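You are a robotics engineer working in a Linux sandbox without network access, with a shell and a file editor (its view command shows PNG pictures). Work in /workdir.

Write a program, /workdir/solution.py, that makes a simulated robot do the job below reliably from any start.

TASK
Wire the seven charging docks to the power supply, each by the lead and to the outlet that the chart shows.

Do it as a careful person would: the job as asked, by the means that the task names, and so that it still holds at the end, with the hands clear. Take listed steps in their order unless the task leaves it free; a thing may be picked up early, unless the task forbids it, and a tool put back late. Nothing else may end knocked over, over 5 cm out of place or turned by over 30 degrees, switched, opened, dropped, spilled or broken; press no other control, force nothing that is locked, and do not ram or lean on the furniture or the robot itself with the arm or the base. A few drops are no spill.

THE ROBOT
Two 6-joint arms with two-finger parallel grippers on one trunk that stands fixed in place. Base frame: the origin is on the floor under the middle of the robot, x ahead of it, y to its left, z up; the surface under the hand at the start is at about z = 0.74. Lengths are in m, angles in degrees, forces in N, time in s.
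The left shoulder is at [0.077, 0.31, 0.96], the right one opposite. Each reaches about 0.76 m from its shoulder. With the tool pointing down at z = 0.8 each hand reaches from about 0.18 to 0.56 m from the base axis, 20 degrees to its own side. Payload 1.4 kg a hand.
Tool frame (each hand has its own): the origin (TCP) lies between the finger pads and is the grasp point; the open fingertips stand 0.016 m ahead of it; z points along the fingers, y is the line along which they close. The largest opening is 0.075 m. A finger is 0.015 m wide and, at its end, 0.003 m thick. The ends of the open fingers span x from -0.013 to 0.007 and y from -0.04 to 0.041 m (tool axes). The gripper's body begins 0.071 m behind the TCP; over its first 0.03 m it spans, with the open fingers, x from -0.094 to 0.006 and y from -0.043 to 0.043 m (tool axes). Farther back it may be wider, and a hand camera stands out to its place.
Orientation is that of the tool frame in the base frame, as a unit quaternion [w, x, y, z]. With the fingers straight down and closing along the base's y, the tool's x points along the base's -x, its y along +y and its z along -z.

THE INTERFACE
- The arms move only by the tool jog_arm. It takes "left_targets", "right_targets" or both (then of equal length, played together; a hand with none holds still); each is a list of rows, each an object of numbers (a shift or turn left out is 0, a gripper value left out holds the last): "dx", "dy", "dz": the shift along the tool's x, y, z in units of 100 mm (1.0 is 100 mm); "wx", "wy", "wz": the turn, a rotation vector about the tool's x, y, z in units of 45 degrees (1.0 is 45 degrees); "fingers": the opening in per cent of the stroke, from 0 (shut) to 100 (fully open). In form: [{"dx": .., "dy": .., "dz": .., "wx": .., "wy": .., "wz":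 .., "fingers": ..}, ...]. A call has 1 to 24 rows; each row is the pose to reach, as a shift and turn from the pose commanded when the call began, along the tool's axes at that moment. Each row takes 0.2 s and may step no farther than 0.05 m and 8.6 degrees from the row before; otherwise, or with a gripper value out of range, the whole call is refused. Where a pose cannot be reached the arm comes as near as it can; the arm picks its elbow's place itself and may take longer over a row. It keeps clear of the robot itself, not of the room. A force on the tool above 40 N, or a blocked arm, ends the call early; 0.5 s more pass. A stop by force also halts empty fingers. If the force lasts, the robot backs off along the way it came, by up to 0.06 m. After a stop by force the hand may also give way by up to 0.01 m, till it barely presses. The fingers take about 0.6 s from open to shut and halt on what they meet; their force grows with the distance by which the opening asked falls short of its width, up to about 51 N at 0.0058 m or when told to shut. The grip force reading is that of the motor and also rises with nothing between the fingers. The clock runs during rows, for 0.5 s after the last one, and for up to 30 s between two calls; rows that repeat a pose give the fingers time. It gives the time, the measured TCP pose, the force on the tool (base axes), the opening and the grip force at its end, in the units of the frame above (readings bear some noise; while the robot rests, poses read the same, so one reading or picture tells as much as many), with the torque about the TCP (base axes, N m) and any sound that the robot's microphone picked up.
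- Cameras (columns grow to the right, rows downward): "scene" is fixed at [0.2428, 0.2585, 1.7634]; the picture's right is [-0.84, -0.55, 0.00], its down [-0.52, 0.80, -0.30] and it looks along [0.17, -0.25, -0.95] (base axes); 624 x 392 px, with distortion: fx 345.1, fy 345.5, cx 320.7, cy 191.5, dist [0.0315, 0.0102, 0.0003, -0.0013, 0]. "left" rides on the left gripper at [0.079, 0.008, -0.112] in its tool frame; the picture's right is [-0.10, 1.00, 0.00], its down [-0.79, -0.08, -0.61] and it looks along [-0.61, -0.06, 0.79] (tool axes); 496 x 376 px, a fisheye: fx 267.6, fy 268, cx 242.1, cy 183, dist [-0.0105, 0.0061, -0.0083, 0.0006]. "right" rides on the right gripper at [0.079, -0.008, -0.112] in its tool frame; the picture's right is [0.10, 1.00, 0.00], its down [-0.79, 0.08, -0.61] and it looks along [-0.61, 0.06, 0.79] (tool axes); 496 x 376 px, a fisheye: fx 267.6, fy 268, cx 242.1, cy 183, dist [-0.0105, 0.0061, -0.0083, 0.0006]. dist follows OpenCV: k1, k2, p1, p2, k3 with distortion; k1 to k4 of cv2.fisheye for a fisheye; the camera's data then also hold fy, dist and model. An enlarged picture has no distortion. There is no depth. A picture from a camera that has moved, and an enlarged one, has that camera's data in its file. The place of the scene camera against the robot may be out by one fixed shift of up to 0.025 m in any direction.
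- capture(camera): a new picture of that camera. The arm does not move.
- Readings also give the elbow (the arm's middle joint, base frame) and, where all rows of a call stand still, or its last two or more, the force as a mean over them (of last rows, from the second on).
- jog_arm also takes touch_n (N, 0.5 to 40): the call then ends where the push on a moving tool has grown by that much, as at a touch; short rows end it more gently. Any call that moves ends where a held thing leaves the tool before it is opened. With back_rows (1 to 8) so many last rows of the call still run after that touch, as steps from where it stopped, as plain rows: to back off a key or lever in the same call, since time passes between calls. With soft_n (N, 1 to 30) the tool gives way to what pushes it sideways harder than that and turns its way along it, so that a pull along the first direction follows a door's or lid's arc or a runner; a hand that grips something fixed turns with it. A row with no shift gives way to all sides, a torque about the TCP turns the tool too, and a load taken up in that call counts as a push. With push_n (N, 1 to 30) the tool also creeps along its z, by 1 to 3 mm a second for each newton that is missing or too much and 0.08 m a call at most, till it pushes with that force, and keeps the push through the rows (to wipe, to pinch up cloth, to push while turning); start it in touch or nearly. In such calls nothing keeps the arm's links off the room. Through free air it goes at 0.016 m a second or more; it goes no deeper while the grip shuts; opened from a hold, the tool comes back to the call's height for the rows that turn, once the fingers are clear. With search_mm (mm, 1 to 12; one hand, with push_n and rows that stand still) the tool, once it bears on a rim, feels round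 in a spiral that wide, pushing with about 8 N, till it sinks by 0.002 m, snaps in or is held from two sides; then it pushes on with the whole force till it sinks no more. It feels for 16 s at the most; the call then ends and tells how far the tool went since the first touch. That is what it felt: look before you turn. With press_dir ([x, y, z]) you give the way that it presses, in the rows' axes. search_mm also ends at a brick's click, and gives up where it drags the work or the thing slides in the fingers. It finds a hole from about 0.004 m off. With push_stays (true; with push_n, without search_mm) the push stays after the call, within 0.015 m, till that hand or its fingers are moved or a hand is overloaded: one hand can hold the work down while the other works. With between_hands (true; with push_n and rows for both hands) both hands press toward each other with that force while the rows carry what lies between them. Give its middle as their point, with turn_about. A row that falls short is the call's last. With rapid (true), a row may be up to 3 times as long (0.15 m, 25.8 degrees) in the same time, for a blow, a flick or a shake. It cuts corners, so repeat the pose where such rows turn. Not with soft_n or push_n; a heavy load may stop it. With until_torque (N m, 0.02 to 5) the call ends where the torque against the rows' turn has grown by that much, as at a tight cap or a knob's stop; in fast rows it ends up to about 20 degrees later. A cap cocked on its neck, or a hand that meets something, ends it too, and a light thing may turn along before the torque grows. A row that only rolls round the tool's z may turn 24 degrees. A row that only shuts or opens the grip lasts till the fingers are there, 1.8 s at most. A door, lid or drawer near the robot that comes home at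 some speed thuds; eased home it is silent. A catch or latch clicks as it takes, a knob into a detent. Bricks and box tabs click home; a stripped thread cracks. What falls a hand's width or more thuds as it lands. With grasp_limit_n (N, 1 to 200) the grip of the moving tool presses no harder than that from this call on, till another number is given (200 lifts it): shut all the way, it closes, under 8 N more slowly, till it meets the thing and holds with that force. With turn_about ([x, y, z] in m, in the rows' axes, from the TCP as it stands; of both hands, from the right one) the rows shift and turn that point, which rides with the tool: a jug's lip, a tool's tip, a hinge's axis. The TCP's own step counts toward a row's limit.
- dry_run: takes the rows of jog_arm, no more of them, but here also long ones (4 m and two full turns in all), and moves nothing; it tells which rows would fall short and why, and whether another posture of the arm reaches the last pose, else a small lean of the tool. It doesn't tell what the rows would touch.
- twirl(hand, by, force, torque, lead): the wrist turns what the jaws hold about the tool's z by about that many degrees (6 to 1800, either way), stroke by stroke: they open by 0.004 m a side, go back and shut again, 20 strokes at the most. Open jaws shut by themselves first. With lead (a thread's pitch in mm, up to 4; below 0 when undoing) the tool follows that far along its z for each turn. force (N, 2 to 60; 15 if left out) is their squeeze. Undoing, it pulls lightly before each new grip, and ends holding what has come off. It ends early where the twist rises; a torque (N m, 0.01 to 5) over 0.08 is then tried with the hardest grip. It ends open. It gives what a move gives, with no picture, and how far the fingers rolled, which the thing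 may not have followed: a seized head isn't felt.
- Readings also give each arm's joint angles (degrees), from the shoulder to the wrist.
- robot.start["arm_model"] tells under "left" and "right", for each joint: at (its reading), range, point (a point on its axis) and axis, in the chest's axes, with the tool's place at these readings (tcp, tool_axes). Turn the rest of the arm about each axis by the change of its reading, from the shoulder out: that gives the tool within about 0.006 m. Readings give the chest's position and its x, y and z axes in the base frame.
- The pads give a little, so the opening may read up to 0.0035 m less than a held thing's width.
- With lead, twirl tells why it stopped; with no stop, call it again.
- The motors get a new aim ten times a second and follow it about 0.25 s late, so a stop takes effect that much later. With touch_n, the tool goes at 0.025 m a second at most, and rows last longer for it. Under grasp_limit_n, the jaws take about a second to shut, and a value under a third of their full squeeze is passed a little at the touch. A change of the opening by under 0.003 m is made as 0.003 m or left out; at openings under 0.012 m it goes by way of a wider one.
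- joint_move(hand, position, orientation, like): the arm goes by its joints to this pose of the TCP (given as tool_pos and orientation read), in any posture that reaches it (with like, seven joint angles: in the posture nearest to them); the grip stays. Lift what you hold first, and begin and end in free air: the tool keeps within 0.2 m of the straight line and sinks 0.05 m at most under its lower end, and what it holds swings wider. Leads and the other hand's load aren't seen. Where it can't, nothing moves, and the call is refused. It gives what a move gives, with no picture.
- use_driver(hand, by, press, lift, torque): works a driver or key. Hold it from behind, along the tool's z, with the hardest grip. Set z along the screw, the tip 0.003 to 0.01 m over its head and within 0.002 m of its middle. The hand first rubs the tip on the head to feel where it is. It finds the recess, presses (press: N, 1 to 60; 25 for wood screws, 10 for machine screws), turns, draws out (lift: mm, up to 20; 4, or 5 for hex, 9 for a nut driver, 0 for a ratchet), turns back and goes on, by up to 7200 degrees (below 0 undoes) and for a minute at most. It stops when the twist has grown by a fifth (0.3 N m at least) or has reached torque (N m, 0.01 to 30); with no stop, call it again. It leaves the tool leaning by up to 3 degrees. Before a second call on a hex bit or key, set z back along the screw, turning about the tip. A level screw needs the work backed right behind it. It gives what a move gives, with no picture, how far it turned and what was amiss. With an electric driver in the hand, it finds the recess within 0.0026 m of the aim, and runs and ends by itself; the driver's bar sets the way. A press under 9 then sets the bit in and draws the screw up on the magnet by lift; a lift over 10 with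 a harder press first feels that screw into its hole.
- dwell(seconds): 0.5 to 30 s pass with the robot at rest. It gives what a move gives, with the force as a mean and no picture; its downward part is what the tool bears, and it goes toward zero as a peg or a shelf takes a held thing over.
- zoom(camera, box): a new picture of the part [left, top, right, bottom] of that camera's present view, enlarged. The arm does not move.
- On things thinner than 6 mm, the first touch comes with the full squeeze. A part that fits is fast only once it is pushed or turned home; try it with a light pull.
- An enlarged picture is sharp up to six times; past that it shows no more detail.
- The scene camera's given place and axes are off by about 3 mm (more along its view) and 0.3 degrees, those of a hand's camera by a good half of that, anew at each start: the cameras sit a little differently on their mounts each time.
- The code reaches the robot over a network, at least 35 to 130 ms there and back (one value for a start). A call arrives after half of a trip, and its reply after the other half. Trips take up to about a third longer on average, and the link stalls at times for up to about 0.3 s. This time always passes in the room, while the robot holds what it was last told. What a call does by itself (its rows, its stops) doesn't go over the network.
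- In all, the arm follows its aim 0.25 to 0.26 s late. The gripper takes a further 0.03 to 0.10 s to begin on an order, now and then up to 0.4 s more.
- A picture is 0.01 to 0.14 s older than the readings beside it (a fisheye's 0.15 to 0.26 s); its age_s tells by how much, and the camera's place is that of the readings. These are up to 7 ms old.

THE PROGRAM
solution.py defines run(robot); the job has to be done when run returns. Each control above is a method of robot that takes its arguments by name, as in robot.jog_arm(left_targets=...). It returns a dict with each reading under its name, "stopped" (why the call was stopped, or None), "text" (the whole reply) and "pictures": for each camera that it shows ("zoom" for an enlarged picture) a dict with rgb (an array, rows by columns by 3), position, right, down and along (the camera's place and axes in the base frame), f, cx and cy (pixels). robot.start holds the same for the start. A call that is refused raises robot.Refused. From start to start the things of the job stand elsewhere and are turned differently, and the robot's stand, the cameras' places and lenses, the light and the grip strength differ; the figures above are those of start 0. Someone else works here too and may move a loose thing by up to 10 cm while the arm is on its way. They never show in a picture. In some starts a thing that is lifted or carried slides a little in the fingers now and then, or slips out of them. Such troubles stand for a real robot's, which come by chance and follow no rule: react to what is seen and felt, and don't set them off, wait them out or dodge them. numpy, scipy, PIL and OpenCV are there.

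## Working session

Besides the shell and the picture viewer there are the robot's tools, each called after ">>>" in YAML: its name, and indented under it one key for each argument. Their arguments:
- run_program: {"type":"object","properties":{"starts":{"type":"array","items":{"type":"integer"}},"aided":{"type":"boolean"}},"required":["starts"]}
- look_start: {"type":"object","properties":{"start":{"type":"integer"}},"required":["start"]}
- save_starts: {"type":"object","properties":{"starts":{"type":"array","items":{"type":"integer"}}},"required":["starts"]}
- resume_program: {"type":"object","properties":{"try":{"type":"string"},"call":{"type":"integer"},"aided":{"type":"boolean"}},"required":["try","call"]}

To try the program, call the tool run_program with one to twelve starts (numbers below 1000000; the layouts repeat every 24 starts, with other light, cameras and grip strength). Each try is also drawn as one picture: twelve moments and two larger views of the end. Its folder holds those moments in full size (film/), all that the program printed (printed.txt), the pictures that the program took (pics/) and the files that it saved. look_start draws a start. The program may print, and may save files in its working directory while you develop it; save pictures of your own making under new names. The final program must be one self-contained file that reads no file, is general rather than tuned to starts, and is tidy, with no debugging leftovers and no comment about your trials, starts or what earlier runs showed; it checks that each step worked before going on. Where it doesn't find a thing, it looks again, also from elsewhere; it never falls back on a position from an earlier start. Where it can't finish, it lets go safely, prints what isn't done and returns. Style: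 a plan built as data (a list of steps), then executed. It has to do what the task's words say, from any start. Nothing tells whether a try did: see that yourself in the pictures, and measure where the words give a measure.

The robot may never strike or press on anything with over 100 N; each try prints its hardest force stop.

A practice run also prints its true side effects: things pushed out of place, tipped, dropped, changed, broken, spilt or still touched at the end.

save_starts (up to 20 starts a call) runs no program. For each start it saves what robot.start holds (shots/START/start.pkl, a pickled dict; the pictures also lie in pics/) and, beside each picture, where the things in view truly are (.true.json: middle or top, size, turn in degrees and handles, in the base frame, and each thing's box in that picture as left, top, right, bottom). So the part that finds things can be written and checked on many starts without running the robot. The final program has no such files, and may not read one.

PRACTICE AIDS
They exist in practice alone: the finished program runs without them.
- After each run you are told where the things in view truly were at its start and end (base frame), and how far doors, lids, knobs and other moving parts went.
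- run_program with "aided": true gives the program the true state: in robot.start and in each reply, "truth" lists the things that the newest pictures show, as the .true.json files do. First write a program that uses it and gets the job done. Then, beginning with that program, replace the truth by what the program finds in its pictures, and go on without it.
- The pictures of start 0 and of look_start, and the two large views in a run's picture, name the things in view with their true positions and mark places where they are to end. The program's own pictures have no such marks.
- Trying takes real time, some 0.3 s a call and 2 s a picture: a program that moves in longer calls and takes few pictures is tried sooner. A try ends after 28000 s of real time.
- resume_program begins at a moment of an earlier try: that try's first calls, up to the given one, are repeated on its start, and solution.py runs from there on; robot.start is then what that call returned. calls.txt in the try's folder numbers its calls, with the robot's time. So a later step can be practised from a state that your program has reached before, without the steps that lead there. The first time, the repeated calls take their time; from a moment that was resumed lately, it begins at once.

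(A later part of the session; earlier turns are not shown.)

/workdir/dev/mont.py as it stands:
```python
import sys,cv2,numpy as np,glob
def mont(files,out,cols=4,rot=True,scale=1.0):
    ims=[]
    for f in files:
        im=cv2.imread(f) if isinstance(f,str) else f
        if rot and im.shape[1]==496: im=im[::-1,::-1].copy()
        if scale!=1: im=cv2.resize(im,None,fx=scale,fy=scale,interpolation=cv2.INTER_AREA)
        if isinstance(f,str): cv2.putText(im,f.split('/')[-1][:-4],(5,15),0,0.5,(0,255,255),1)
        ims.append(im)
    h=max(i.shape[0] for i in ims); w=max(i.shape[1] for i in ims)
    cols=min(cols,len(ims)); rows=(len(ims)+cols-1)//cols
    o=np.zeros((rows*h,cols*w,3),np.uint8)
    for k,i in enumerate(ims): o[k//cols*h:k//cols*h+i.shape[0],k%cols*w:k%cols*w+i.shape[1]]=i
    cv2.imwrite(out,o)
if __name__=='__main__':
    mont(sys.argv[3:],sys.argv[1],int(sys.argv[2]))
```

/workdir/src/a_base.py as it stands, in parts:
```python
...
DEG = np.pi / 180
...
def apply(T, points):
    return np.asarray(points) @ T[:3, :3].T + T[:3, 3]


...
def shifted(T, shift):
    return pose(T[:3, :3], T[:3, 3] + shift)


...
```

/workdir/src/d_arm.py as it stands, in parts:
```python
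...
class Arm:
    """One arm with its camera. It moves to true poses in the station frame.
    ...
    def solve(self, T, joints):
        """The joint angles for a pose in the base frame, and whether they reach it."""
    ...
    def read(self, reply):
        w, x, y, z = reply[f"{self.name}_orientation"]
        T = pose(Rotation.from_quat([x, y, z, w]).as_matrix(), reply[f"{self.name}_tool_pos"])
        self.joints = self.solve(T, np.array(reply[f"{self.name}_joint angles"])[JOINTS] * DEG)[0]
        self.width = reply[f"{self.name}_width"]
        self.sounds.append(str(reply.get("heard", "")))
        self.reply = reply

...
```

View /workdir/start0/pics/000_scene.png

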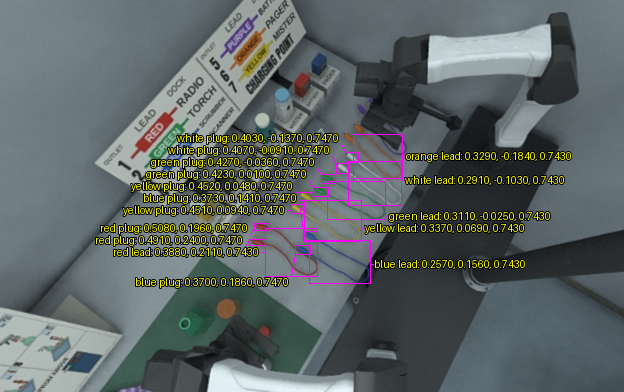

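```bash
cd /workdir; cat > dev/t18.py <<'E'
exec(open('/workdir/dev/off.py').read())
import re
d=pickle.load(open('runs/013_start0/dry.pkl','rb'))
class R: start=pickle.load(open('shots/0/start.pkl','rb'))
arm=Arm(R,'right')
for tilt,z,h,y,Ts,t in d:
    m=re.search(r'\(row (\d+): (.*?); short by ([\d.]+) m',t)
    if not m: print(tilt,z,h,y,'ok to',round(Ts[-1][0,3],3)); continue
    k=int(m.group(1))-1; T=Ts[k]
    q,ok=arm.solve(T,np.array([0,35,100,25,90,0])*DEG)
    x=T[0,3]+float(m.group(3))
    # wrist
    pts=apply(shifted(T,[float(m.group(3)),0,0]),np.array([[0,0,-0.16],[0,0,-0.25],[0.09,0,-0.11]]))
    print(tilt,z,h,y,m.group(2)[:28],'x=%.3f'%x,q/DEG,pts[:,0]*1000)
print(arm.pivots, arm.axes, arm.limits/DEG, arm.home)
E
python3 dev/t18.py
```

```text
10 0.76 -70 0.05 joint 6 at its end (1 is at  x=0.360 [ 49.12  51.97  79.59  53.35  98.73 118.  ] [350.5  345.15 323.15]
10 0.76 -70 -0.05 joint 6 at its end (1 is at  x=0.270 [ 48.77  29.31 121.69  33.86  98.76 118.  ] [260.5  255.15 233.15]
10 0.76 -70 -0.15 the arm would meet the robot x=0.229 [ 40.61  12.7  148.42  22.44  99.36 110.92] [219.5  214.15 192.15]
10 0.76 -70 -0.25 the arm would meet the robot x=0.229 [ 12.86   3.29 160.4   15.06  99.93  82.78] [219.5  214.15 192.15]
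10 0.76 -35 0.05 the arm would meet the robot x=0.267 [57.94 42.88 96.85 40.79 99.99 93.  ] [244.24 231.44 178.75]
10 0.76 -35 -0.05 the arm would meet the robot x=0.267 [ 48.47  29.39 121.46  28.01  99.94  83.4 ] [244.24 231.44 178.75]
10 0.76 -35 -0.15 the arm would meet the robot x=0.267 [ 33.5   18.72 139.36  18.23  99.3   68.22] [244.24 231.44 178.75]
10 0.76 -35 -0.25 the arm would meet the robot x=0.266 [ 11.01  11.96 149.64  11.43  97.18  45.59] [243.24 230.44 177.75]
10 0.76 0 0.05 the arm would meet the robot x=0.280 [56.84 44.19 94.47 35.83 98.36 56.46] [252.22 236.59 172.27]
10 0.76 0 -0.05 the arm would meet the robot x=0.280 [ 47.55  30.82 119.1   23.3   97.37  47.14] [252.22 236.59 172.27]
10 0.76 0 -0.15 the arm would meet the robot x=0.280 [ 33.26  20.52 136.74  14.36  95.47  32.88] [252.22 236.59 172.27]
10 0.76 0 -0.25 the arm would meet the robot x=0.280 [ 12.32  14.12 146.75   9.36  92.13  12.16] [252.22 236.59 172.27]
10 0.76 35 0.05 the arm would meet the robot x=0.259 [60.59 42.27 98.25 30.45 94.31 25.27] [236.24 223.44 170.75]
10 0.76 35 -0.05 the arm would meet the robot x=0.259 [ 51.97  28.68 123.05  18.7   92.91  16.75] [236.24 223.44 170.75]
10 0.76 35 -0.15 the arm would meet the robot x=0.259 [ 38.08  17.67 141.38  10.96  90.54   3.06] [236.24 223.44 170.75]
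10 0.76 35 -0.25 the arm would meet the robot x=0.259 [ 16.08  10.24 152.21   8.08  86.78 -18.63] [236.24 223.44 170.75]
10 0.76 70 0.05 the arm would meet the robot x=0.230 [ 66.37  39.62 103.27  27.14  89.38  -3.56] [220.5  215.15 193.15]
10 0.76 70 -0.05 the arm would meet the robot x=0.230 [ 58.89  25.57 128.44  16.18  88.09 -10.92] [220.5  215.15 193.15]
10 0.76 70 -0.15 the arm would meet the robot x=0.230 [ 45.81  13.28 147.92   9.67  85.93 -23.85] [220.5  215.15 193.15]
10 0.76 70 -0.25 the arm would meet the robot x=0.230 [ 21.78   3.67 160.19   9.44  82.57 -47.76] [220.5  215.15 193.15]
10 0.87 -70 -0.05 joint 6 at its end (1 is at  x=0.269 [ 48.77  15.11 111.96  57.78  98.76 118.  ] [259.5  254.15 232.15]
10 0.87 -70 -0.15 the arm would meet the robot x=0.205 [ 42.84  -9.52 137.93  55.51  99.21 113.17] [195.5  190.15 168.15]
10 0.87 -70 -0.25 the arm would meet the robot x=0.204 [ 15.06 -27.2  149.33  57.01  99.97  85.  ] [194.5  189.15 167.15]
10 0.87 -35 0.05 the arm would meet the robot x=0.190 [ 69.17  24.87  98.42  59.19  99.7  104.4 ] [167.24 154.44 101.75]
10 0.87 -35 -0.05 the arm would meet the robot x=0.190 [ 61.73   6.01 122.91  52.27  99.93  96.85] [167.24 154.44 101.75]
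10 0.87 -35 -0.15 the arm would meet the robot x=0.190 [ 47.47 -13.2  140.74  51.14  99.92  82.38] [167.24 154.44 101.75]
10 0.87 -35 -0.25 the arm would meet the robot x=0.190 [ 17.77 -30.19 150.84  53.27  97.95  52.37] [167.24 154.44 101.75]
10 0.87 0 0.05 ok to 0.178
10 0.87 0 -0.05 ok to 0.178
10 0.87 0 -0.15 ok to 0.178
10 0.87 0 -0.25 the arm would meet the robot x=0.236 [ 15.46 -17.06 143.7   43.72  92.66  15.25] [208.22 192.59 128.27]
10 0.87 35 0.05 the arm would meet the robot x=0.191 [69.78 25.42 97.76 48.58 95.69 34.39] [168.24 155.44 102.75]
10 0.87 35 -0.05 the arm would meet the robot x=0.190 [ 63.29   6.48 122.6   42.1   94.73  27.95] [167.24 154.44 101.75]
10 0.87 35 -0.15 the arm would meet the robot x=0.190 [ 50.62 -12.62 140.57  42.42  92.69  15.41] [167.24 154.44 101.75]
10 0.87 35 -0.25 the arm would meet the robot x=0.215 [ 20.73 -23.24 147.49  46.06  87.56 -14.05] [192.24 179.44 126.75]
10 0.87 70 0.05 the arm would meet the robot x=0.205 [69.34 26.38 96.44 47.19 89.89 -0.63] [195.5  190.15 168.15]
10 0.87 70 -0.05 the arm would meet the robot x=0.204 [ 62.87   7.66 121.31  41.11  88.77  -7.  ] [194.5  189.15 167.15]
10 0.87 70 -0.15 the arm would meet the robot x=0.205 [ 48.05  -8.86 137.59  41.98  86.29 -21.63] [195.5  190.15 168.15]
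10 0.87 70 -0.25 the arm would meet the robot x=0.205 [ 23.38 -23.53 147.53  49.1   82.76 -46.17] [195.5  190.15 168.15]
30 0.76 -70 -0.05 joint 6 at its end (1 is at  x=0.368 [ 45.94  47.63  89.91  56.65 116.72 118.  ] [340.64 325.25 322.53]
30 0.76 -70 -0.15 joint 6 at its end (1 is at  x=0.269 [ 45.84  25.43 131.07  37.63 116.74 118.  ] [241.64 226.25 223.53]
30 0.76 -70 -0.25 the arm would meet the robot x=0.236 [ 31.48   9.49 155.44  21.64 119.34 103.22] [208.64 193.25 190.53]
30 0.76 -35 0.05 the arm would meet the robot x=0.298 [ 63.27  47.79  89.06  47.91 119.66  99.55] [232.47 195.61 189.1 ]
30 0.76 -35 -0.05 the arm would meet the robot x=0.298 [ 55.54  32.37 117.92  30.04 120.    90.65] [232.47 195.61 189.1 ]
30 0.76 -35 -0.15 the arm would meet the robot x=0.298 [ 42.89  19.61 140.22  13.27 119.27  76.11] [232.47 195.61 189.1 ]
30 0.76 -35 -0.25 the arm would meet the robot x=0.298 [ 21.82   9.8  156.42  -3.74 114.75  52.97] [232.47 195.61 189.1 ]
30 0.76 0 0.15 the arm would meet the robot x=0.315 [ 65.49  58.65  68.34  39.56 117.07  62.26] [235.   190.   182.06]
30 0.76 0 0.05 the arm would meet the robot x=0.315 [ 59.63  40.77 103.24  19.73 115.56  55.93] [235.   190.   182.06]
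30 0.76 0 -0.05 the arm would meet the robot x=0.315 [ 50.63  27.6  128.07   4.22 112.75  46.57] [235.   190.   182.06]
30 0.76 0 -0.15 the arm would meet the robot x=0.315 [ 36.17  17.19 146.92  -9.09 107.18  32.36] [235.   190.   182.06]
30 0.76 0 -0.25 the arm would meet the robot x=0.314 [ 13.68  10.7  158.25 -18.23  96.81  11.92] [234.   189.   181.06]
30 0.76 35 0.15 the arm would meet the robot x=0.288 [ 67.32  48.75  89.16  16.09 105.52  28.74] [222.47 185.61 179.1 ]
30 0.76 35 0.05 the arm would meet the robot x=0.287 [ 61.33  33.82 118.02   0.81 102.83  23.22] [221.47 184.61 178.1 ]
30 0.76 35 -0.05 the arm would meet the robot x=0.287 [ 51.67  21.67 140.41 -11.02  98.26  14.55] [221.47 184.61 178.1 ]
30 0.76 35 -0.15 the arm would meet the robot x=0.287 [ 35.01  11.55 157.23 -18.78  90.02   0.03] [221.47 184.61 178.1 ]
30 0.76 35 -0.25 the arm would meet the robot x=0.287 [  7.74   5.24 164.93 -17.33  76.78 -24.03] [221.47 184.61 178.1 ]
30 0.76 70 0.15 the arm would meet the robot x=0.236 [69.71 43.86 99.37  6.78 89.87 -0.23] [208.64 193.25 190.53]
30 0.76 70 0.05 the arm would meet the robot x=0.236 [ 63.9   29.74 126.16  -5.75  86.97  -5.27] [208.64 193.25 190.53]
30 0.76 70 -0.05 the arm would meet the robot x=0.236 [ 54.03  17.5  147.51 -14.05  82.11 -13.9 ] [208.64 193.25 190.53]
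30 0.76 70 -0.15 the arm would meet the robot x=0.236 [ 35.54   6.33 163.01 -14.79  73.58 -30.7 ] [208.64 193.25 190.53]
30 0.76 70 -0.25 the arm would meet the robot x=0.236 [  2.89   0.52 166.81  -0.    62.58 -63.99] [208.64 193.25 190.53]
30 0.87 -70 -0.05 joint 6 at its end (1 is at  x=0.368 [ 45.94  37.37  80.66  76.16 116.72 118.  ] [340.64 325.25 322.53]
30 0.87 -70 -0.15 joint 6 at its end (1 is at  x=0.269 [ 45.84   8.85 121.56  63.72 116.74 118.  ] [241.64 226.25 223.53]
30 0.87 -70 -0.25 the arm would meet the robot x=0.203 [ 38.82 -20.21 147.09  63.68 118.25 111.5 ] [175.64 160.25 157.53]
30 0.87 -35 0.05 the arm would meet the robot x=0.187 [ 77.8   32.03  89.19  71.4  117.45 115.91] [121.47  84.61  78.1 ]
30 0.87 -35 -0.05 the arm would meet the robot x=0.187 [ 73.59  11.77 117.79  60.89 118.29 111.25] [121.47  84.61  78.1 ]
30 0.87 -35 -0.15 the arm would meet the robot x=0.187 [ 65.21  -9.93 139.67  56.12 119.48 101.77] [121.47  84.61  78.1 ]
30 0.87 -35 -0.25 the arm would meet the robot x=0.187 [ 43.04 -38.17 155.24  56.12 119.29  76.28] [121.47  84.61  78.1 ]
30 0.87 0 0.15 ok to 0.18
30 0.87 0 0.05 ok to 0.178
30 0.87 0 -0.05 ok to 0.178
30 0.87 0 -0.15 ok to 0.178
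30 0.87 0 -0.25 the arm would meet the robot x=0.263 [ 19.   -32.11 155.    28.49  99.38  16.62] [183.   138.   130.06]
30 0.87 35 0.15 the arm would meet the robot x=0.188 [ 79.16  32.92  88.69  35.9  110.39  40.08] [122.47  85.61  79.1 ]
30 0.87 35 0.05 the arm would meet the robot x=0.187 [ 75.93  12.99 117.5   25.95 109.13  36.93] [121.47  84.61  78.1 ]
30 0.87 35 -0.05 the arm would meet the robot x=0.187 [ 70.09  -7.77 139.61  22.89 106.72  31.34] [121.47  84.61  78.1 ]
30 0.87 35 -0.15 the arm would meet the robot x=0.210 [ 49.73 -29.27 153.86  26.24  97.32  12.84] [144.47 107.61 101.1 ]
30 0.87 35 -0.25 the arm would meet the robot x=0.229 [ 10.57 -39.33 157.49  34.12  78.08 -21.45] [163.47 126.61 120.1 ]
30 0.87 70 0.15 the arm would meet the robot x=0.203 [74.28 29.67 94.83 25.58 92.15  3.73] [175.64 160.25 157.53]
30 0.87 70 0.05 the arm would meet the robot x=0.203 [ 69.55  10.73 121.27  18.01  89.79  -0.37] [175.64 160.25 157.53]
30 0.87 70 -0.05 the arm would meet the robot x=0.203 [ 61.09  -8.92 141.24  17.99  85.57  -7.71] [175.64 160.25 157.53]
30 0.87 70 -0.15 the arm would meet the robot x=0.203 [ 43.2  -30.44 154.1   29.08  76.98 -23.61] [175.64 160.25 157.53]
30 0.87 70 -0.25 the arm would meet the robot x=0.203 [  3.8  -39.5  156.01  50.36  62.79 -62.98] [175.64 160.25 157.53]
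[[ 0.06 -0.3   0.92]
 [ 0.08 -0.29  0.96]
 [ 0.11 -0.28  1.22]
 [ 0.33 -0.16  1.22]
 [ 0.37 -0.14  1.14]
 [ 0.34 -0.16  1.11]] [[ 0.    0.    1.  ]
 [-0.45  0.89  0.  ]
 [-0.45  0.89  0.  ]
 [-0.45  0.89  0.  ]
 [-0.89 -0.45 -0.  ]
 [-0.    0.01 -1.  ]] [[-148.  -88.    2.  -88.    2. -118.]
 [ 173.  118.  175.   88.  178.  118.]] [[-1.   -0.01 -0.    0.29]
 [-0.01  1.    0.01 -0.16]
 [ 0.    0.01 -1.    0.98]
 [ 0.    0.    0.    1.  ]]
```

```bash
cd /workdir; for r in 012_start0 012_start16 012_start21 012_start6 011_start16; do echo $r; ls runs/$r | head -20 | tr '\n' ' '; ls runs/$r/pics | wc -l; grep -c . runs/$r/printed.txt; grep "=====\|TROUBLE\|real time" runs/$r/printed.txt | cut -c1-110; done; python3 - <<'E'
import json,glob
for s in range(24):
    f=glob.glob(f'/workdir/shots/{s}/pics/*scene*.true.json')
    t=json.load(open(f[0]))
    if s==0: print(str(t)[:1500])
E
```

```text
012_start0
calls.txt film film.png log.pkl pics printed.txt solution.py 1058
341
[c0 v-1] ===== get_bearings ('left',) 0
[c65 v9] ===== get_bearings ('right',) 0
[c157 v19] ===== connect ('red', 'outlet 1') 0
[c230 v27] ===== connect ('green', 'outlet 2') 0
[c286 v34] ===== connect ('white', 'outlet 4') 0
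[c384 v42] ===== connect ('blue', 'outlet 3') 0
[c437 v49] TROUBLE the blue plug did not stay in outlet 3
[c442 v49] ===== connect ('blue', 'outlet 3') 1
[c508 v56] TROUBLE the blue plug did not stay in outlet 3
[c513 v56] ===== connect ('blue', 'outlet 3') 2
[c537 v59] TROUBLE the fingers did not close on the blue plug alone
[c543 v59] ===== connect ('purple', 'outlet 5') 0
[c644 v67] ===== connect ('orange', 'outlet 6') 0
[c722 v74] ===== connect ('yellow', 'outlet 7') 0
[c751 v77] TROUBLE the fingers did not close on the yellow plug alone
[c756 v77] ===== connect ('yellow', 'outlet 7') 1
[c776 v80] TROUBLE the yellow plug is no longer where it was
[c781 v80] ===== connect ('yellow', 'outlet 7') 2
[c810 v83] TROUBLE the fingers did not close on the yellow plug alone
[c816 v83] ===== connect ('yellow', 'mister dock') 0
[c845 v86] TROUBLE the fingers did not close on the yellow plug alone
[c850 v86] ===== connect ('yellow', 'mister dock') 1
[c924 v93] ===== connect ('orange', 'pager dock') 0
[c1021 v101] ===== connect ('purple', 'battery dock') 0
[c1117 v109] ===== connect ('blue', 'scrubber dock') 0
[c1258 v123] ===== connect ('white', 'scanner dock') 0
[c1283 v126] TROUBLE the fingers did not close on the white plug alone
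[c1288 v126] ===== connect ('white', 'scanner dock') 1
[c1324 v129] TROUBLE the fingers did not close on the white plug alone
[c1329 v129] ===== connect ('white', 'scanner dock') 2
[c1362 v132] TROUBLE the fingers did not close on the white plug alone
[c1368 v132] ===== connect ('green', 'torch dock') 0
[c1397 v135] TROUBLE the fingers did not close on the green plug alone
[c1402 v135] ===== connect ('green', 'torch dock') 1
[c1424 v138] TROUBLE the fingers did not close on the green plug alone
[c1429 v138] ===== connect ('green', 'torch dock') 2
[c1452 v141] TROUBLE the fingers did not close on the green plug alone
[c1458 v141] ===== connect ('red', 'radio dock') 0
[c1485 v144] TROUBLE the fingers did not close on the red plug alone
[c1490 v144] ===== connect ('red', 'radio dock') 1
[c1519 v147] TROUBLE the fingers did not close on the red plug alone
[c1524 v147] ===== connect ('red', 'radio dock') 2
[c1558 v150] TROUBLE the fingers did not close on the red plug alone
[c1564 v150] ===== finish () 0
real time 2332 in calls 2291
012_start16
calls.txt film film.png log.pkl pics printed.txt solution.py 1268
347
[c0 v-1] ===== get_bearings ('left',) 0
[c67 v9] ===== get_bearings ('right',) 0
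[c151 v19] ===== connect ('red', 'outlet 1') 0
[c204 v26] ===== connect ('green', 'outlet 2') 0
[c283 v33] ===== connect ('white', 'outlet 4') 0
[c346 v40] ===== connect ('blue', 'outlet 3') 0
[c427 v47] ===== connect ('purple', 'outlet 5') 0
[c505 v54] ===== connect ('orange', 'outlet 6') 0
[c606 v62] ===== connect ('yellow', 'outlet 7') 0
[c681 v69] ===== connect ('yellow', 'mister dock') 0
[c690 v70] TROUBLE no hand can get at the yellow plug
[c690 v70] ===== connect ('yellow', 'mister dock') 1
[c708 v72] TROUBLE the yellow plug is no longer where it was
[c708 v72] ===== connect ('yellow', 'mister dock') 2
[c726 v74] TROUBLE the yellow plug is no longer where it was
[c732 v74] ===== connect ('orange', 'pager dock') 0
[c911 v88] ===== connect ('purple', 'battery dock') 0
[c1044 v99] TROUBLE the fingers did not close on the purple plug alone
[c1049 v99] ===== connect ('purple', 'battery dock') 1
[c1083 v102] TROUBLE the fingers did not close on the purple plug alone
[c1088 v102] ===== connect ('purple', 'battery dock') 2
[c1122 v105] TROUBLE the fingers did not close on the purple plug alone
[c1128 v105] ===== connect ('blue', 'scrubber dock') 0
[c1258 v114] TROUBLE the blue plug did not stay in scrubber dock
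[c1258 v114] ===== connect ('blue', 'scrubber dock') 1
[c1350 v125] TROUBLE no loose blue plug is in sight
[c1350 v125] ===== connect ('blue', 'scrubber dock') 2
[c1431 v136] TROUBLE no loose blue plug is in sight
[c1432 v136] ===== connect ('white', 'scanner dock') 0
[c1467 v139] TROUBLE the fingers did not close on the white plug alone
[c1472 v139] ===== connect ('white', 'scanner dock') 1
[c1506 v142] TROUBLE the fingers did not close on the white plug alone
[c1511 v142] ===== connect ('white', 'scanner dock') 2
[c1545 v145] TROUBLE the fingers did not close on the white plug alone
[c1551 v145] ===== connect ('green', 'torch dock') 0
[c1623 v152] TROUBLE the green plug sits badly in the fingers
[c1629 v152] ===== connect ('green', 'torch dock') 1
[c1657 v156] TROUBLE the green plug is no longer where it was
[c1657 v156] ===== connect ('green', 'torch dock') 2
[c1687 v160] TROUBLE the green plug is no longer where it was
[c1688 v160] ===== connect ('red', 'radio dock') 0
[c1759 v167] ===== finish () 0
real time 2478 in calls 2434
012_start21
calls.txt film film.png log.pkl pics printed.txt solution.py 826
314
[c0 v-1] ===== get_bearings ('left',) 0
[c61 v9] ===== get_bearings ('right',) 0
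[c153 v19] ===== connect ('red', 'outlet 1') 0
[c247 v29] ===== connect ('green', 'outlet 2') 0
[c313 v37] ===== connect ('white', 'outlet 4') 0
[c417 v45] TROUBLE the white plug did not stay in outlet 4
[c422 v45] ===== connect ('white', 'outlet 4') 1
[c502 v52] ===== connect ('blue', 'outlet 3') 0
[c557 v59] ===== connect ('purple', 'outlet 5') 0
[c660 v67] ===== connect ('orange', 'outlet 6') 0
[c739 v74] ===== connect ('yellow', 'outlet 7') 0
[c868 v84] ===== connect ('yellow', 'mister dock') 0
[c948 v91] ===== connect ('orange', 'pager dock') 0
[c975 v94] TROUBLE the orange plug is no longer where it was
[c980 v94] ===== connect ('orange', 'pager dock') 1
[c998 v96] TROUBLE the orange plug is no longer where it was
[c1003 v96] ===== connect ('orange', 'pager dock') 2
[c1021 v98] TROUBLE the orange plug is no longer where it was
[c1022 v98] ===== connect ('purple', 'battery dock') 0
[c1148 v108] ===== connect ('blue', 'scrubber dock') 0
[c1188 v112] TROUBLE the right arm does not reach there
real time 2046 in calls 2014
012_start6
calls.txt film film.png log.pkl pics printed.txt solution.py 728
286
[c0 v-1] ===== get_bearings ('left',) 0
[c92 v9] ===== get_bearings ('right',) 0
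[c154 v19] ===== connect ('red', 'outlet 1') 0
[c232 v26] ===== connect ('green', 'outlet 2') 0
[c293 v33] ===== connect ('white', 'outlet 4') 0
[c354 v40] ===== connect ('blue', 'outlet 3') 0
[c449 v50] ===== connect ('purple', 'outlet 5') 0
[c520 v58] ===== connect ('orange', 'outlet 6') 0
[c599 v66] ===== connect ('yellow', 'outlet 7') 0
[c715 v77] ===== connect ('yellow', 'mister dock') 0
[c837 v89] ===== connect ('orange', 'pager dock') 0
[c923 v97] ===== connect ('purple', 'battery dock') 0
[c927 v98] TROUBLE no hand can get at the purple plug
[c927 v98] ===== connect ('purple', 'battery dock') 1
[c933 v99] TROUBLE no hand can get at the purple plug
[c933 v99] ===== connect ('purple', 'battery dock') 2
[c942 v100] TROUBLE no hand can get at the purple plug
[c943 v100] ===== connect ('blue', 'scrubber dock') 0
[c973 v103] TROUBLE the fingers did not close on the blue plug alone
[c978 v103] ===== connect ('blue', 'scrubber dock') 1
[c1001 v106] TROUBLE the fingers did not close on the blue plug alone
[c1006 v106] ===== connect ('blue', 'scrubber dock') 2
[c1033 v109] TROUBLE the fingers did not close on the blue plug alone
real time 1552 in calls 1520
011_start16
calls.txt film film.png log.pkl pics printed.txt solution.py 154
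167
real time 379 in calls 358
{'time_s': 0.0, 'things': [{'name': 'red lead', 'centre': [0.388, 0.211, 0.743], 'corners': [[0.308, 0.203, 0.742], [0.487, 0.189, 0.747], [0.471, 0.232, 0.747], [0.314, 0.232, 0.742]], 'top_z': 0.747, 'box': [265, 228, 317, 276]}, {'name': 'red plug', 'centre': [0.491, 0.24, 0.747], 'size': [0.015, 0.015, 0.048], 'yaw': 111.0, 'tilt': 90, 'foot_top_z': [0.74, 0.755], 'box': [249, 239, 265, 245]}, {'name': 'red plug', 'centre': [0.508, 0.196, 0.747], 'size': [0.015, 0.015, 0.048], 'yaw': 111.0, 'tilt': 90, 'foot_top_z': [0.74, 0.755], 'box': [254, 223, 269, 230]}, {'name': 'blue lead', 'centre': [0.257, 0.156, 0.743], 'corners': [[0.177, 0.166, 0.742], [0.182, 0.129, 0.742], [0.351, 0.139, 0.747], [0.348, 0.185, 0.747]], 'top_z': 0.747, 'box': [309, 240, 370, 283]}, {'name': 'blue plug', 'centre': [0.37, 0.186, 0.747], 'size': [0.015, 0.015, 0.048], 'yaw': 94.0, 'tilt': 90, 'foot_top_z': [0.74, 0.755], 'box': [295, 245, 310, 254]}, {'name': 'blue plug', 'centre': [0.373, 0.141, 0.747], 'size': [0.015, 0.015, 0.048], 'yaw': 94.0, 'tilt': 90, 'foot_top_z': [0.74, 0.755], 'box': [303, 231, 317, 240]}, {'name': 'yellow lead', 'centre': [0.337, 0.069, 0.743], 'corners': [[0.264, 0.084, 0.742], [0.262, 0.048, 0.742], [0.43, 0.047, 0.747], [0.43, 0.094, 0.747]], 'top_z': 0.747, 'box': [304, 200, 361, 241]}, {'name': 'yellow plug', 'centre': [0.451, 0.094, 0.747], 'size': [0.015, 0.015, 0.048], 'yaw': 91.0, 'tilt': 90, 'foot_top_z': [0.74, 0.755], 'box': [291, 204, 304, 213]}, {'name
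```

View /workdir/runs/012_start0/film.png

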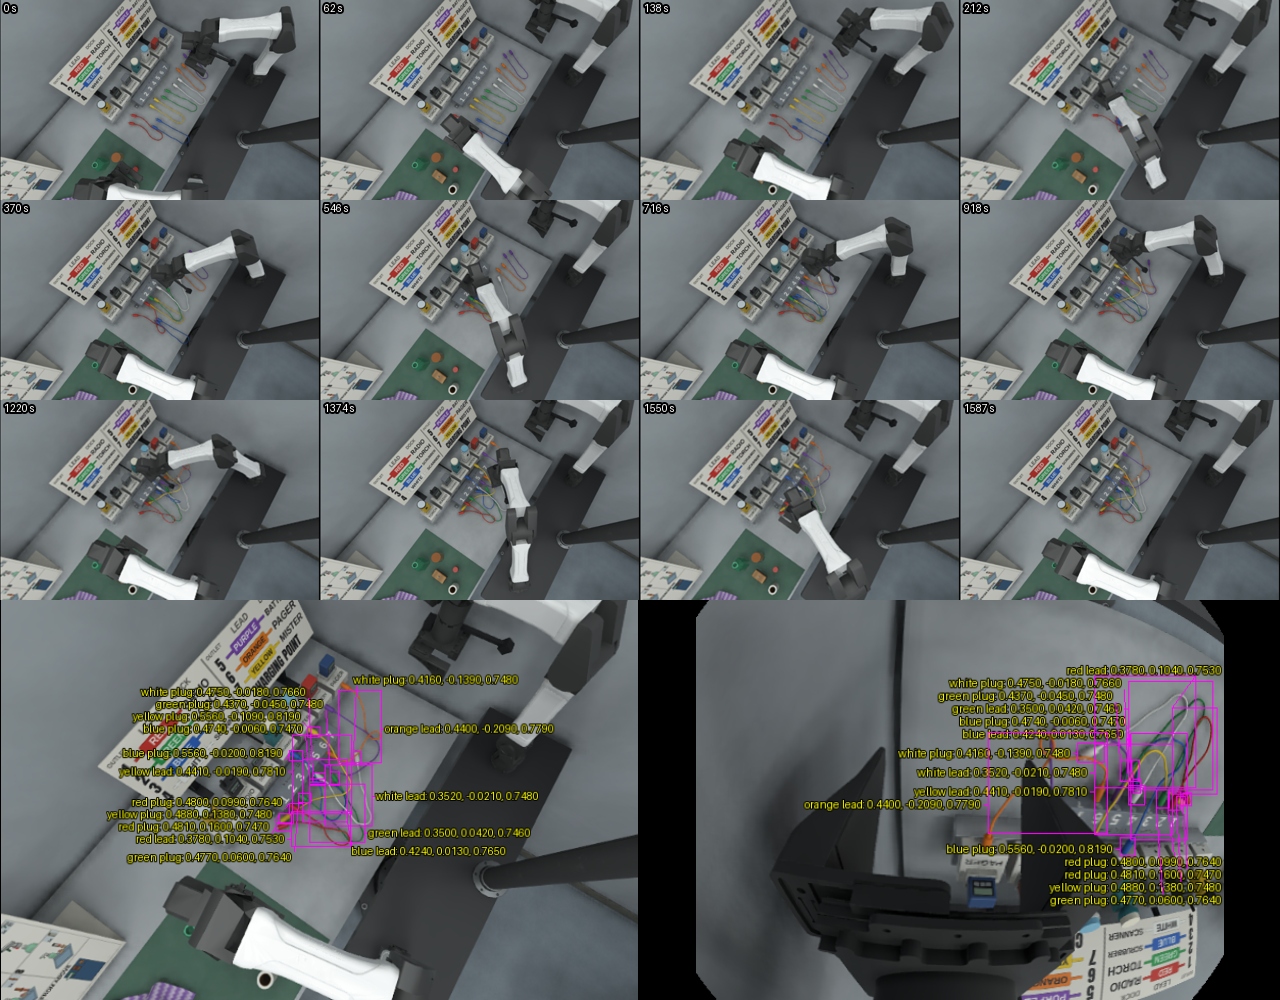

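```bash
cd /workdir; cat > dev/t19.py <<'E'
exec(open('/workdir/dev/off.py').read())
import json
# draw all layouts top-down in the base frame
ims=[]
C=dict(red=(0,0,255),blue=(255,0,0),yellow=(0,220,220),green=(0,170,0),white=(120,120,120),orange=(0,140,255),purple=(200,0,160))
for s in range(24):
    th={}
    for f in glob.glob(f'/workdir/shots/{s}/pics/*.true.json'):
        for t in json.load(open(f))['things']: th[(t['name'],tuple(t.get('centre',t.get('top',[0]))))]=t
    if s==0: print([(k[0],k[1]) for k in th])
    im=np.full((260,460,3),255,np.uint8)
    P=lambda p:(int(230-p[1]*500),int(330-p[0]*500))
    for (n,c),t in th.items():
        col=C.get(n.split()[0],(0,0,0))
        if n.endswith('plug'): cv2.circle(im,P(c),4,col,-1)
        elif n.endswith('lead'): cv2.polylines(im,[np.array([P(p) for p in t['corners']])],True,col,1)
        elif len(c)==3: cv2.circle(im,P(c),3,(0,0,0),1)
    cv2.putText(im,str(s),(5,15),0,0.5,(0,0,0)); cv2.rectangle(im,(0,0),(459,259),(0,0,0))
    ims.append(im)
cv2.imwrite('v/a.png',np.vstack([np.hstack(ims[k:k+4]) for k in range(0,24,4)]))
E
python3 dev/t19.py
```

```text
[('red lead', (0.388, 0.211, 0.743)), ('red plug', (0.491, 0.24, 0.747)), ('red plug', (0.508, 0.196, 0.747)), ('blue lead', (0.257, 0.156, 0.743)), ('blue plug', (0.37, 0.186, 0.747)), ('blue plug', (0.373, 0.141, 0.747)), ('yellow lead', (0.337, 0.069, 0.743)), ('yellow plug', (0.451, 0.094, 0.747)), ('yellow plug', (0.452, 0.048, 0.747)), ('green lead', (0.311, -0.025, 0.743)), ('green plug', (0.423, 0.01, 0.747)), ('green plug', (0.427, -0.036, 0.747)), ('white lead', (0.291, -0.103, 0.743)), ('white plug', (0.407, -0.091, 0.747)), ('white plug', (0.403, -0.137, 0.747)), ('orange lead', (0.329, -0.184, 0.743))]
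```

View /workdir/v/a.png

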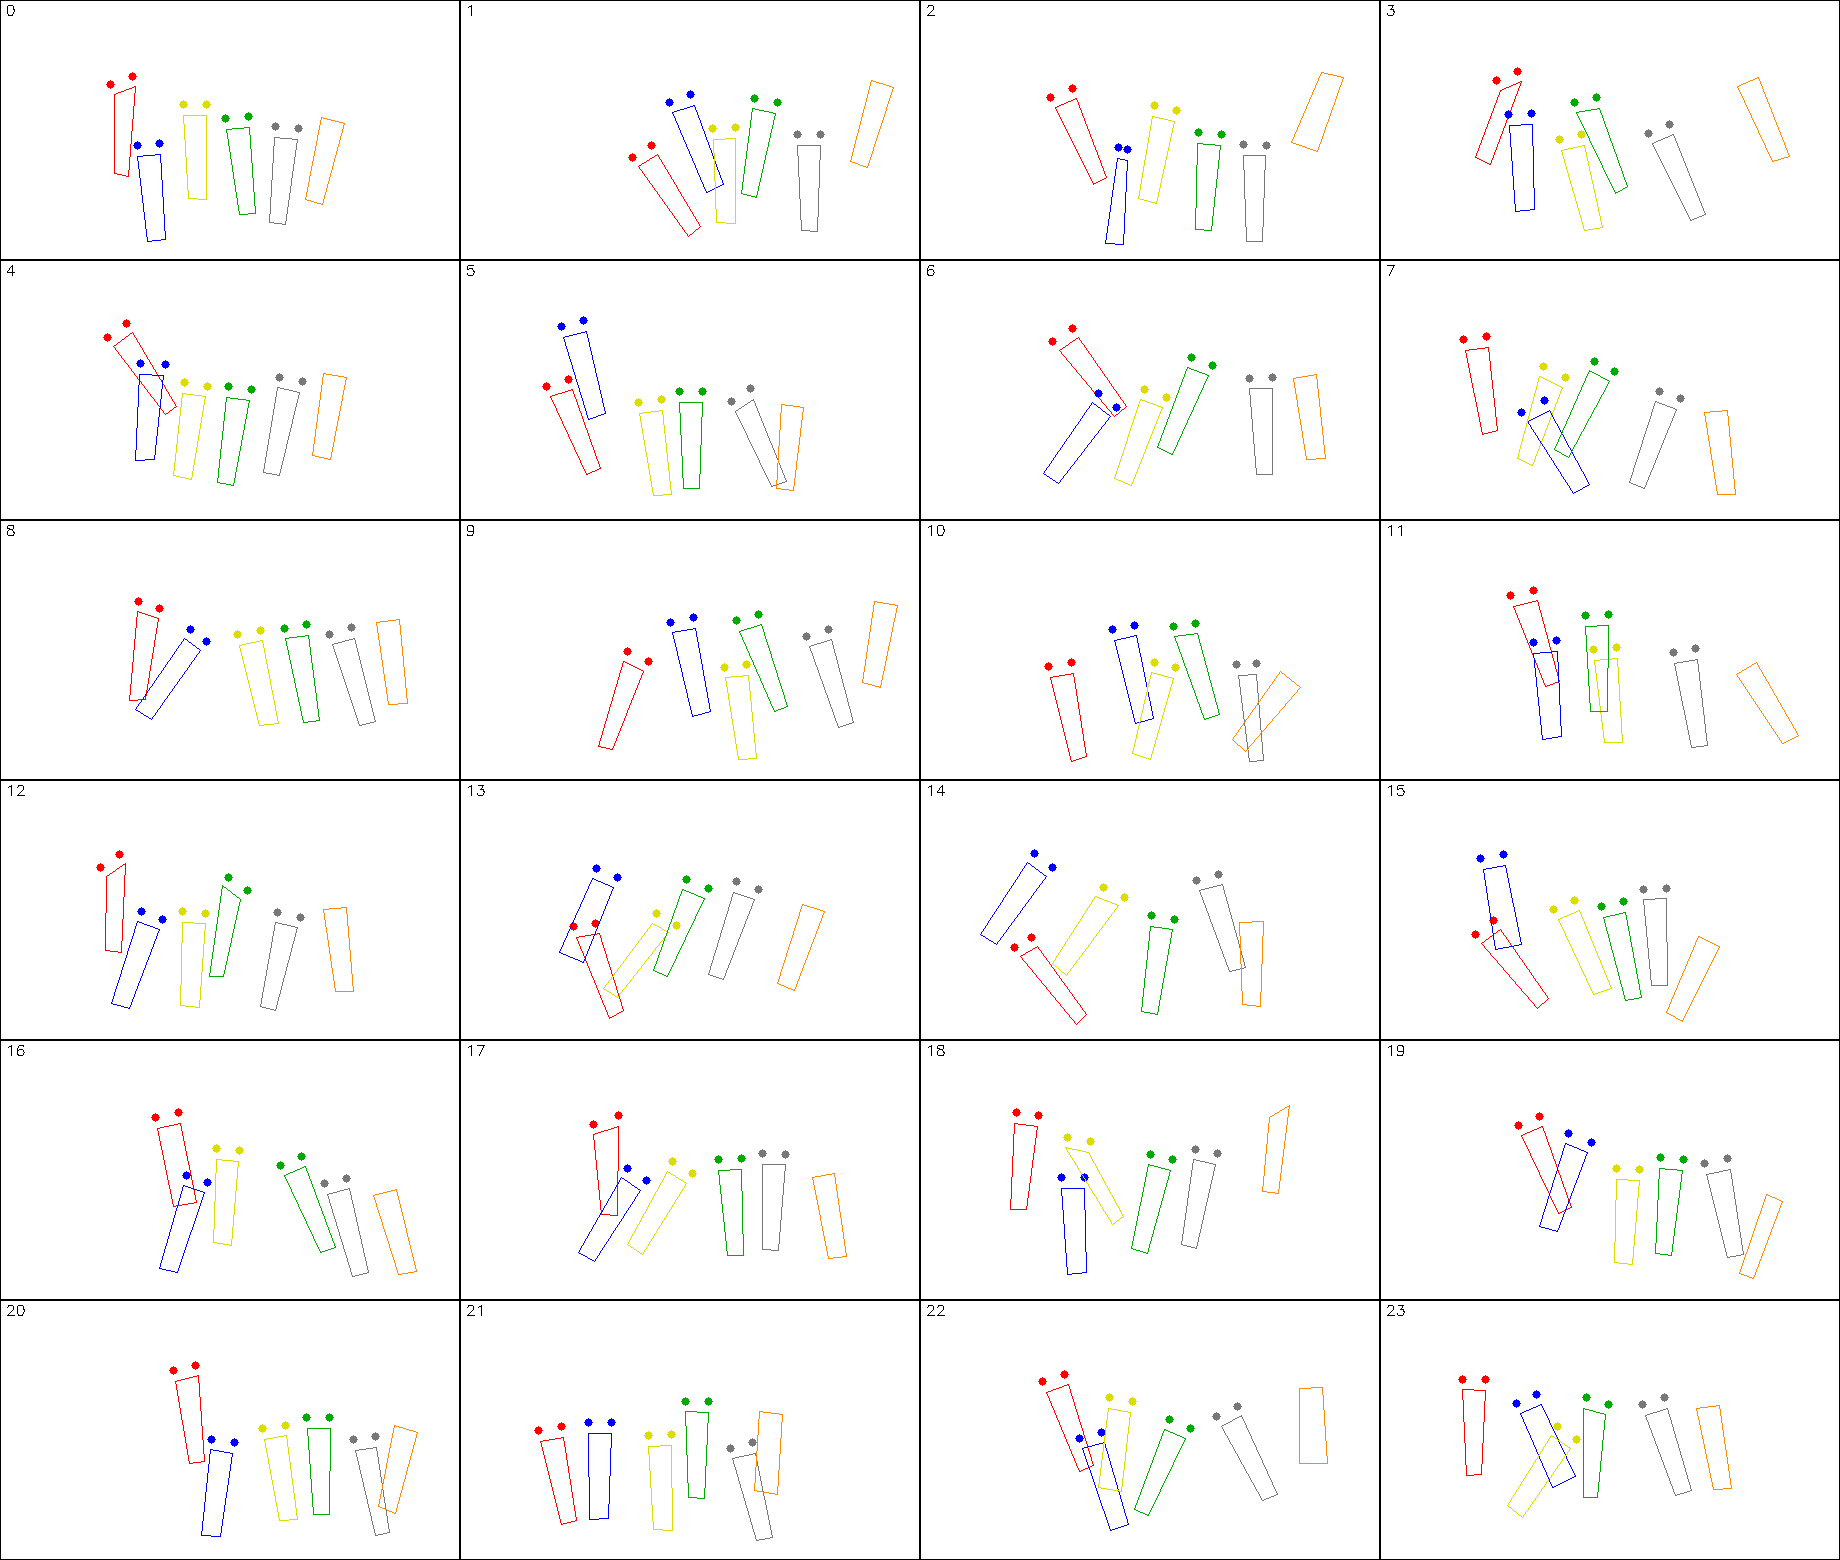

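```bash
cd /workdir; ls shots/13/pics; python3 - <<'E'
import cv2,json,glob,numpy as np
ims=[cv2.imread(f) for f in sorted(glob.glob('shots/13/pics/*.png'))]
s=[i for i in ims if i.shape[1]==624][0]
a=cv2.resize(s[100:320,200:440],None,fx=3.5,fy=3.5,interpolation=cv2.INTER_CUBIC)
l=[i for i in ims if i.shape[1]!=624]
b=np.vstack([cv2.resize(x,(508,385)) for x in l])
cv2.imwrite('v/a.png',np.hstack([a,b]))
for f in glob.glob('shots/13/pics/*.true.json'):
    for t in json.load(open(f))['things']:
        if 'yellow' in t['name']: print(t)
E
```

```text
000_left.json
000_left.png
000_left.true.json
000_right.json
000_right.png
000_right.true.json
000_scene.json
000_scene.png
000_scene.true.json
{'name': 'yellow lead', 'centre': [0.293, 0.113, 0.746], 'corners': [[0.226, 0.146, 0.742], [0.356, 0.044, 0.748], [0.373, 0.075, 0.747], [0.244, 0.174, 0.744]], 'top_z': 0.751, 'box': [317, 225, 347, 249]}
{'name': 'yellow plug', 'centre': [0.394, 0.068, 0.748], 'size': [0.015, 0.015, 0.048], 'yaw': -108.0, 'tilt': 92, 'foot_top_z': [0.738, 0.757], 'box': [308, 224, 318, 229]}
{'name': 'yellow plug', 'centre': [0.37, 0.028, 0.747], 'size': [0.015, 0.015, 0.048], 'yaw': -140.0, 'tilt': 90, 'foot_top_z': [0.739, 0.756], 'box': [320, 219, 326, 227]}
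{'name': 'yellow lead', 'centre': [0.293, 0.113, 0.746], 'corners': [[0.226, 0.146, 0.742], [0.356, 0.044, 0.748], [0.373, 0.075, 0.747], [0.244, 0.174, 0.744]], 'top_z': 0.751, 'box': [386, 46, 481, 141]}
{'name': 'yellow plug', 'centre': [0.394, 0.068, 0.748], 'size': [0.015, 0.015, 0.048], 'yaw': -108.0, 'tilt': 92, 'foot_top_z': [0.738, 0.757], 'box': [385, 127, 407, 152]}
{'name': 'yellow plug', 'centre': [0.37, 0.028, 0.747], 'size': [0.015, 0.015, 0.048], 'yaw': -140.0, 'tilt': 90, 'foot_top_z': [0.739, 0.756], 'box': [370, 113, 398, 133]}
{'name': 'yellow lead', 'centre': [0.293, 0.113, 0.746], 'corners': [[0.226, 0.146, 0.742], [0.356, 0.044, 0.748], [0.373, 0.075, 0.747], [0.244, 0.174, 0.744]], 'top_z': 0.751, 'box': [233, 26, 326, 140]}
{'name': 'yellow plug', 'centre': [0.394, 0.068, 0.748], 'size': [0.015, 0.015, 0.048], 'yaw': -108.0, 'tilt': 92, 'foot_top_z': [0.738, 0.757], 'box': [247, 137, 260, 166]}
{'name': 'yellow plug', 'centre': [0.37, 0.028, 0.747], 'size': [0.015, 0.015, 0.048], 'yaw': -140.0, 'tilt': 90, 'foot_top_z': [0.739, 0.756], 'box': [213, 130, 236, 154]}
```

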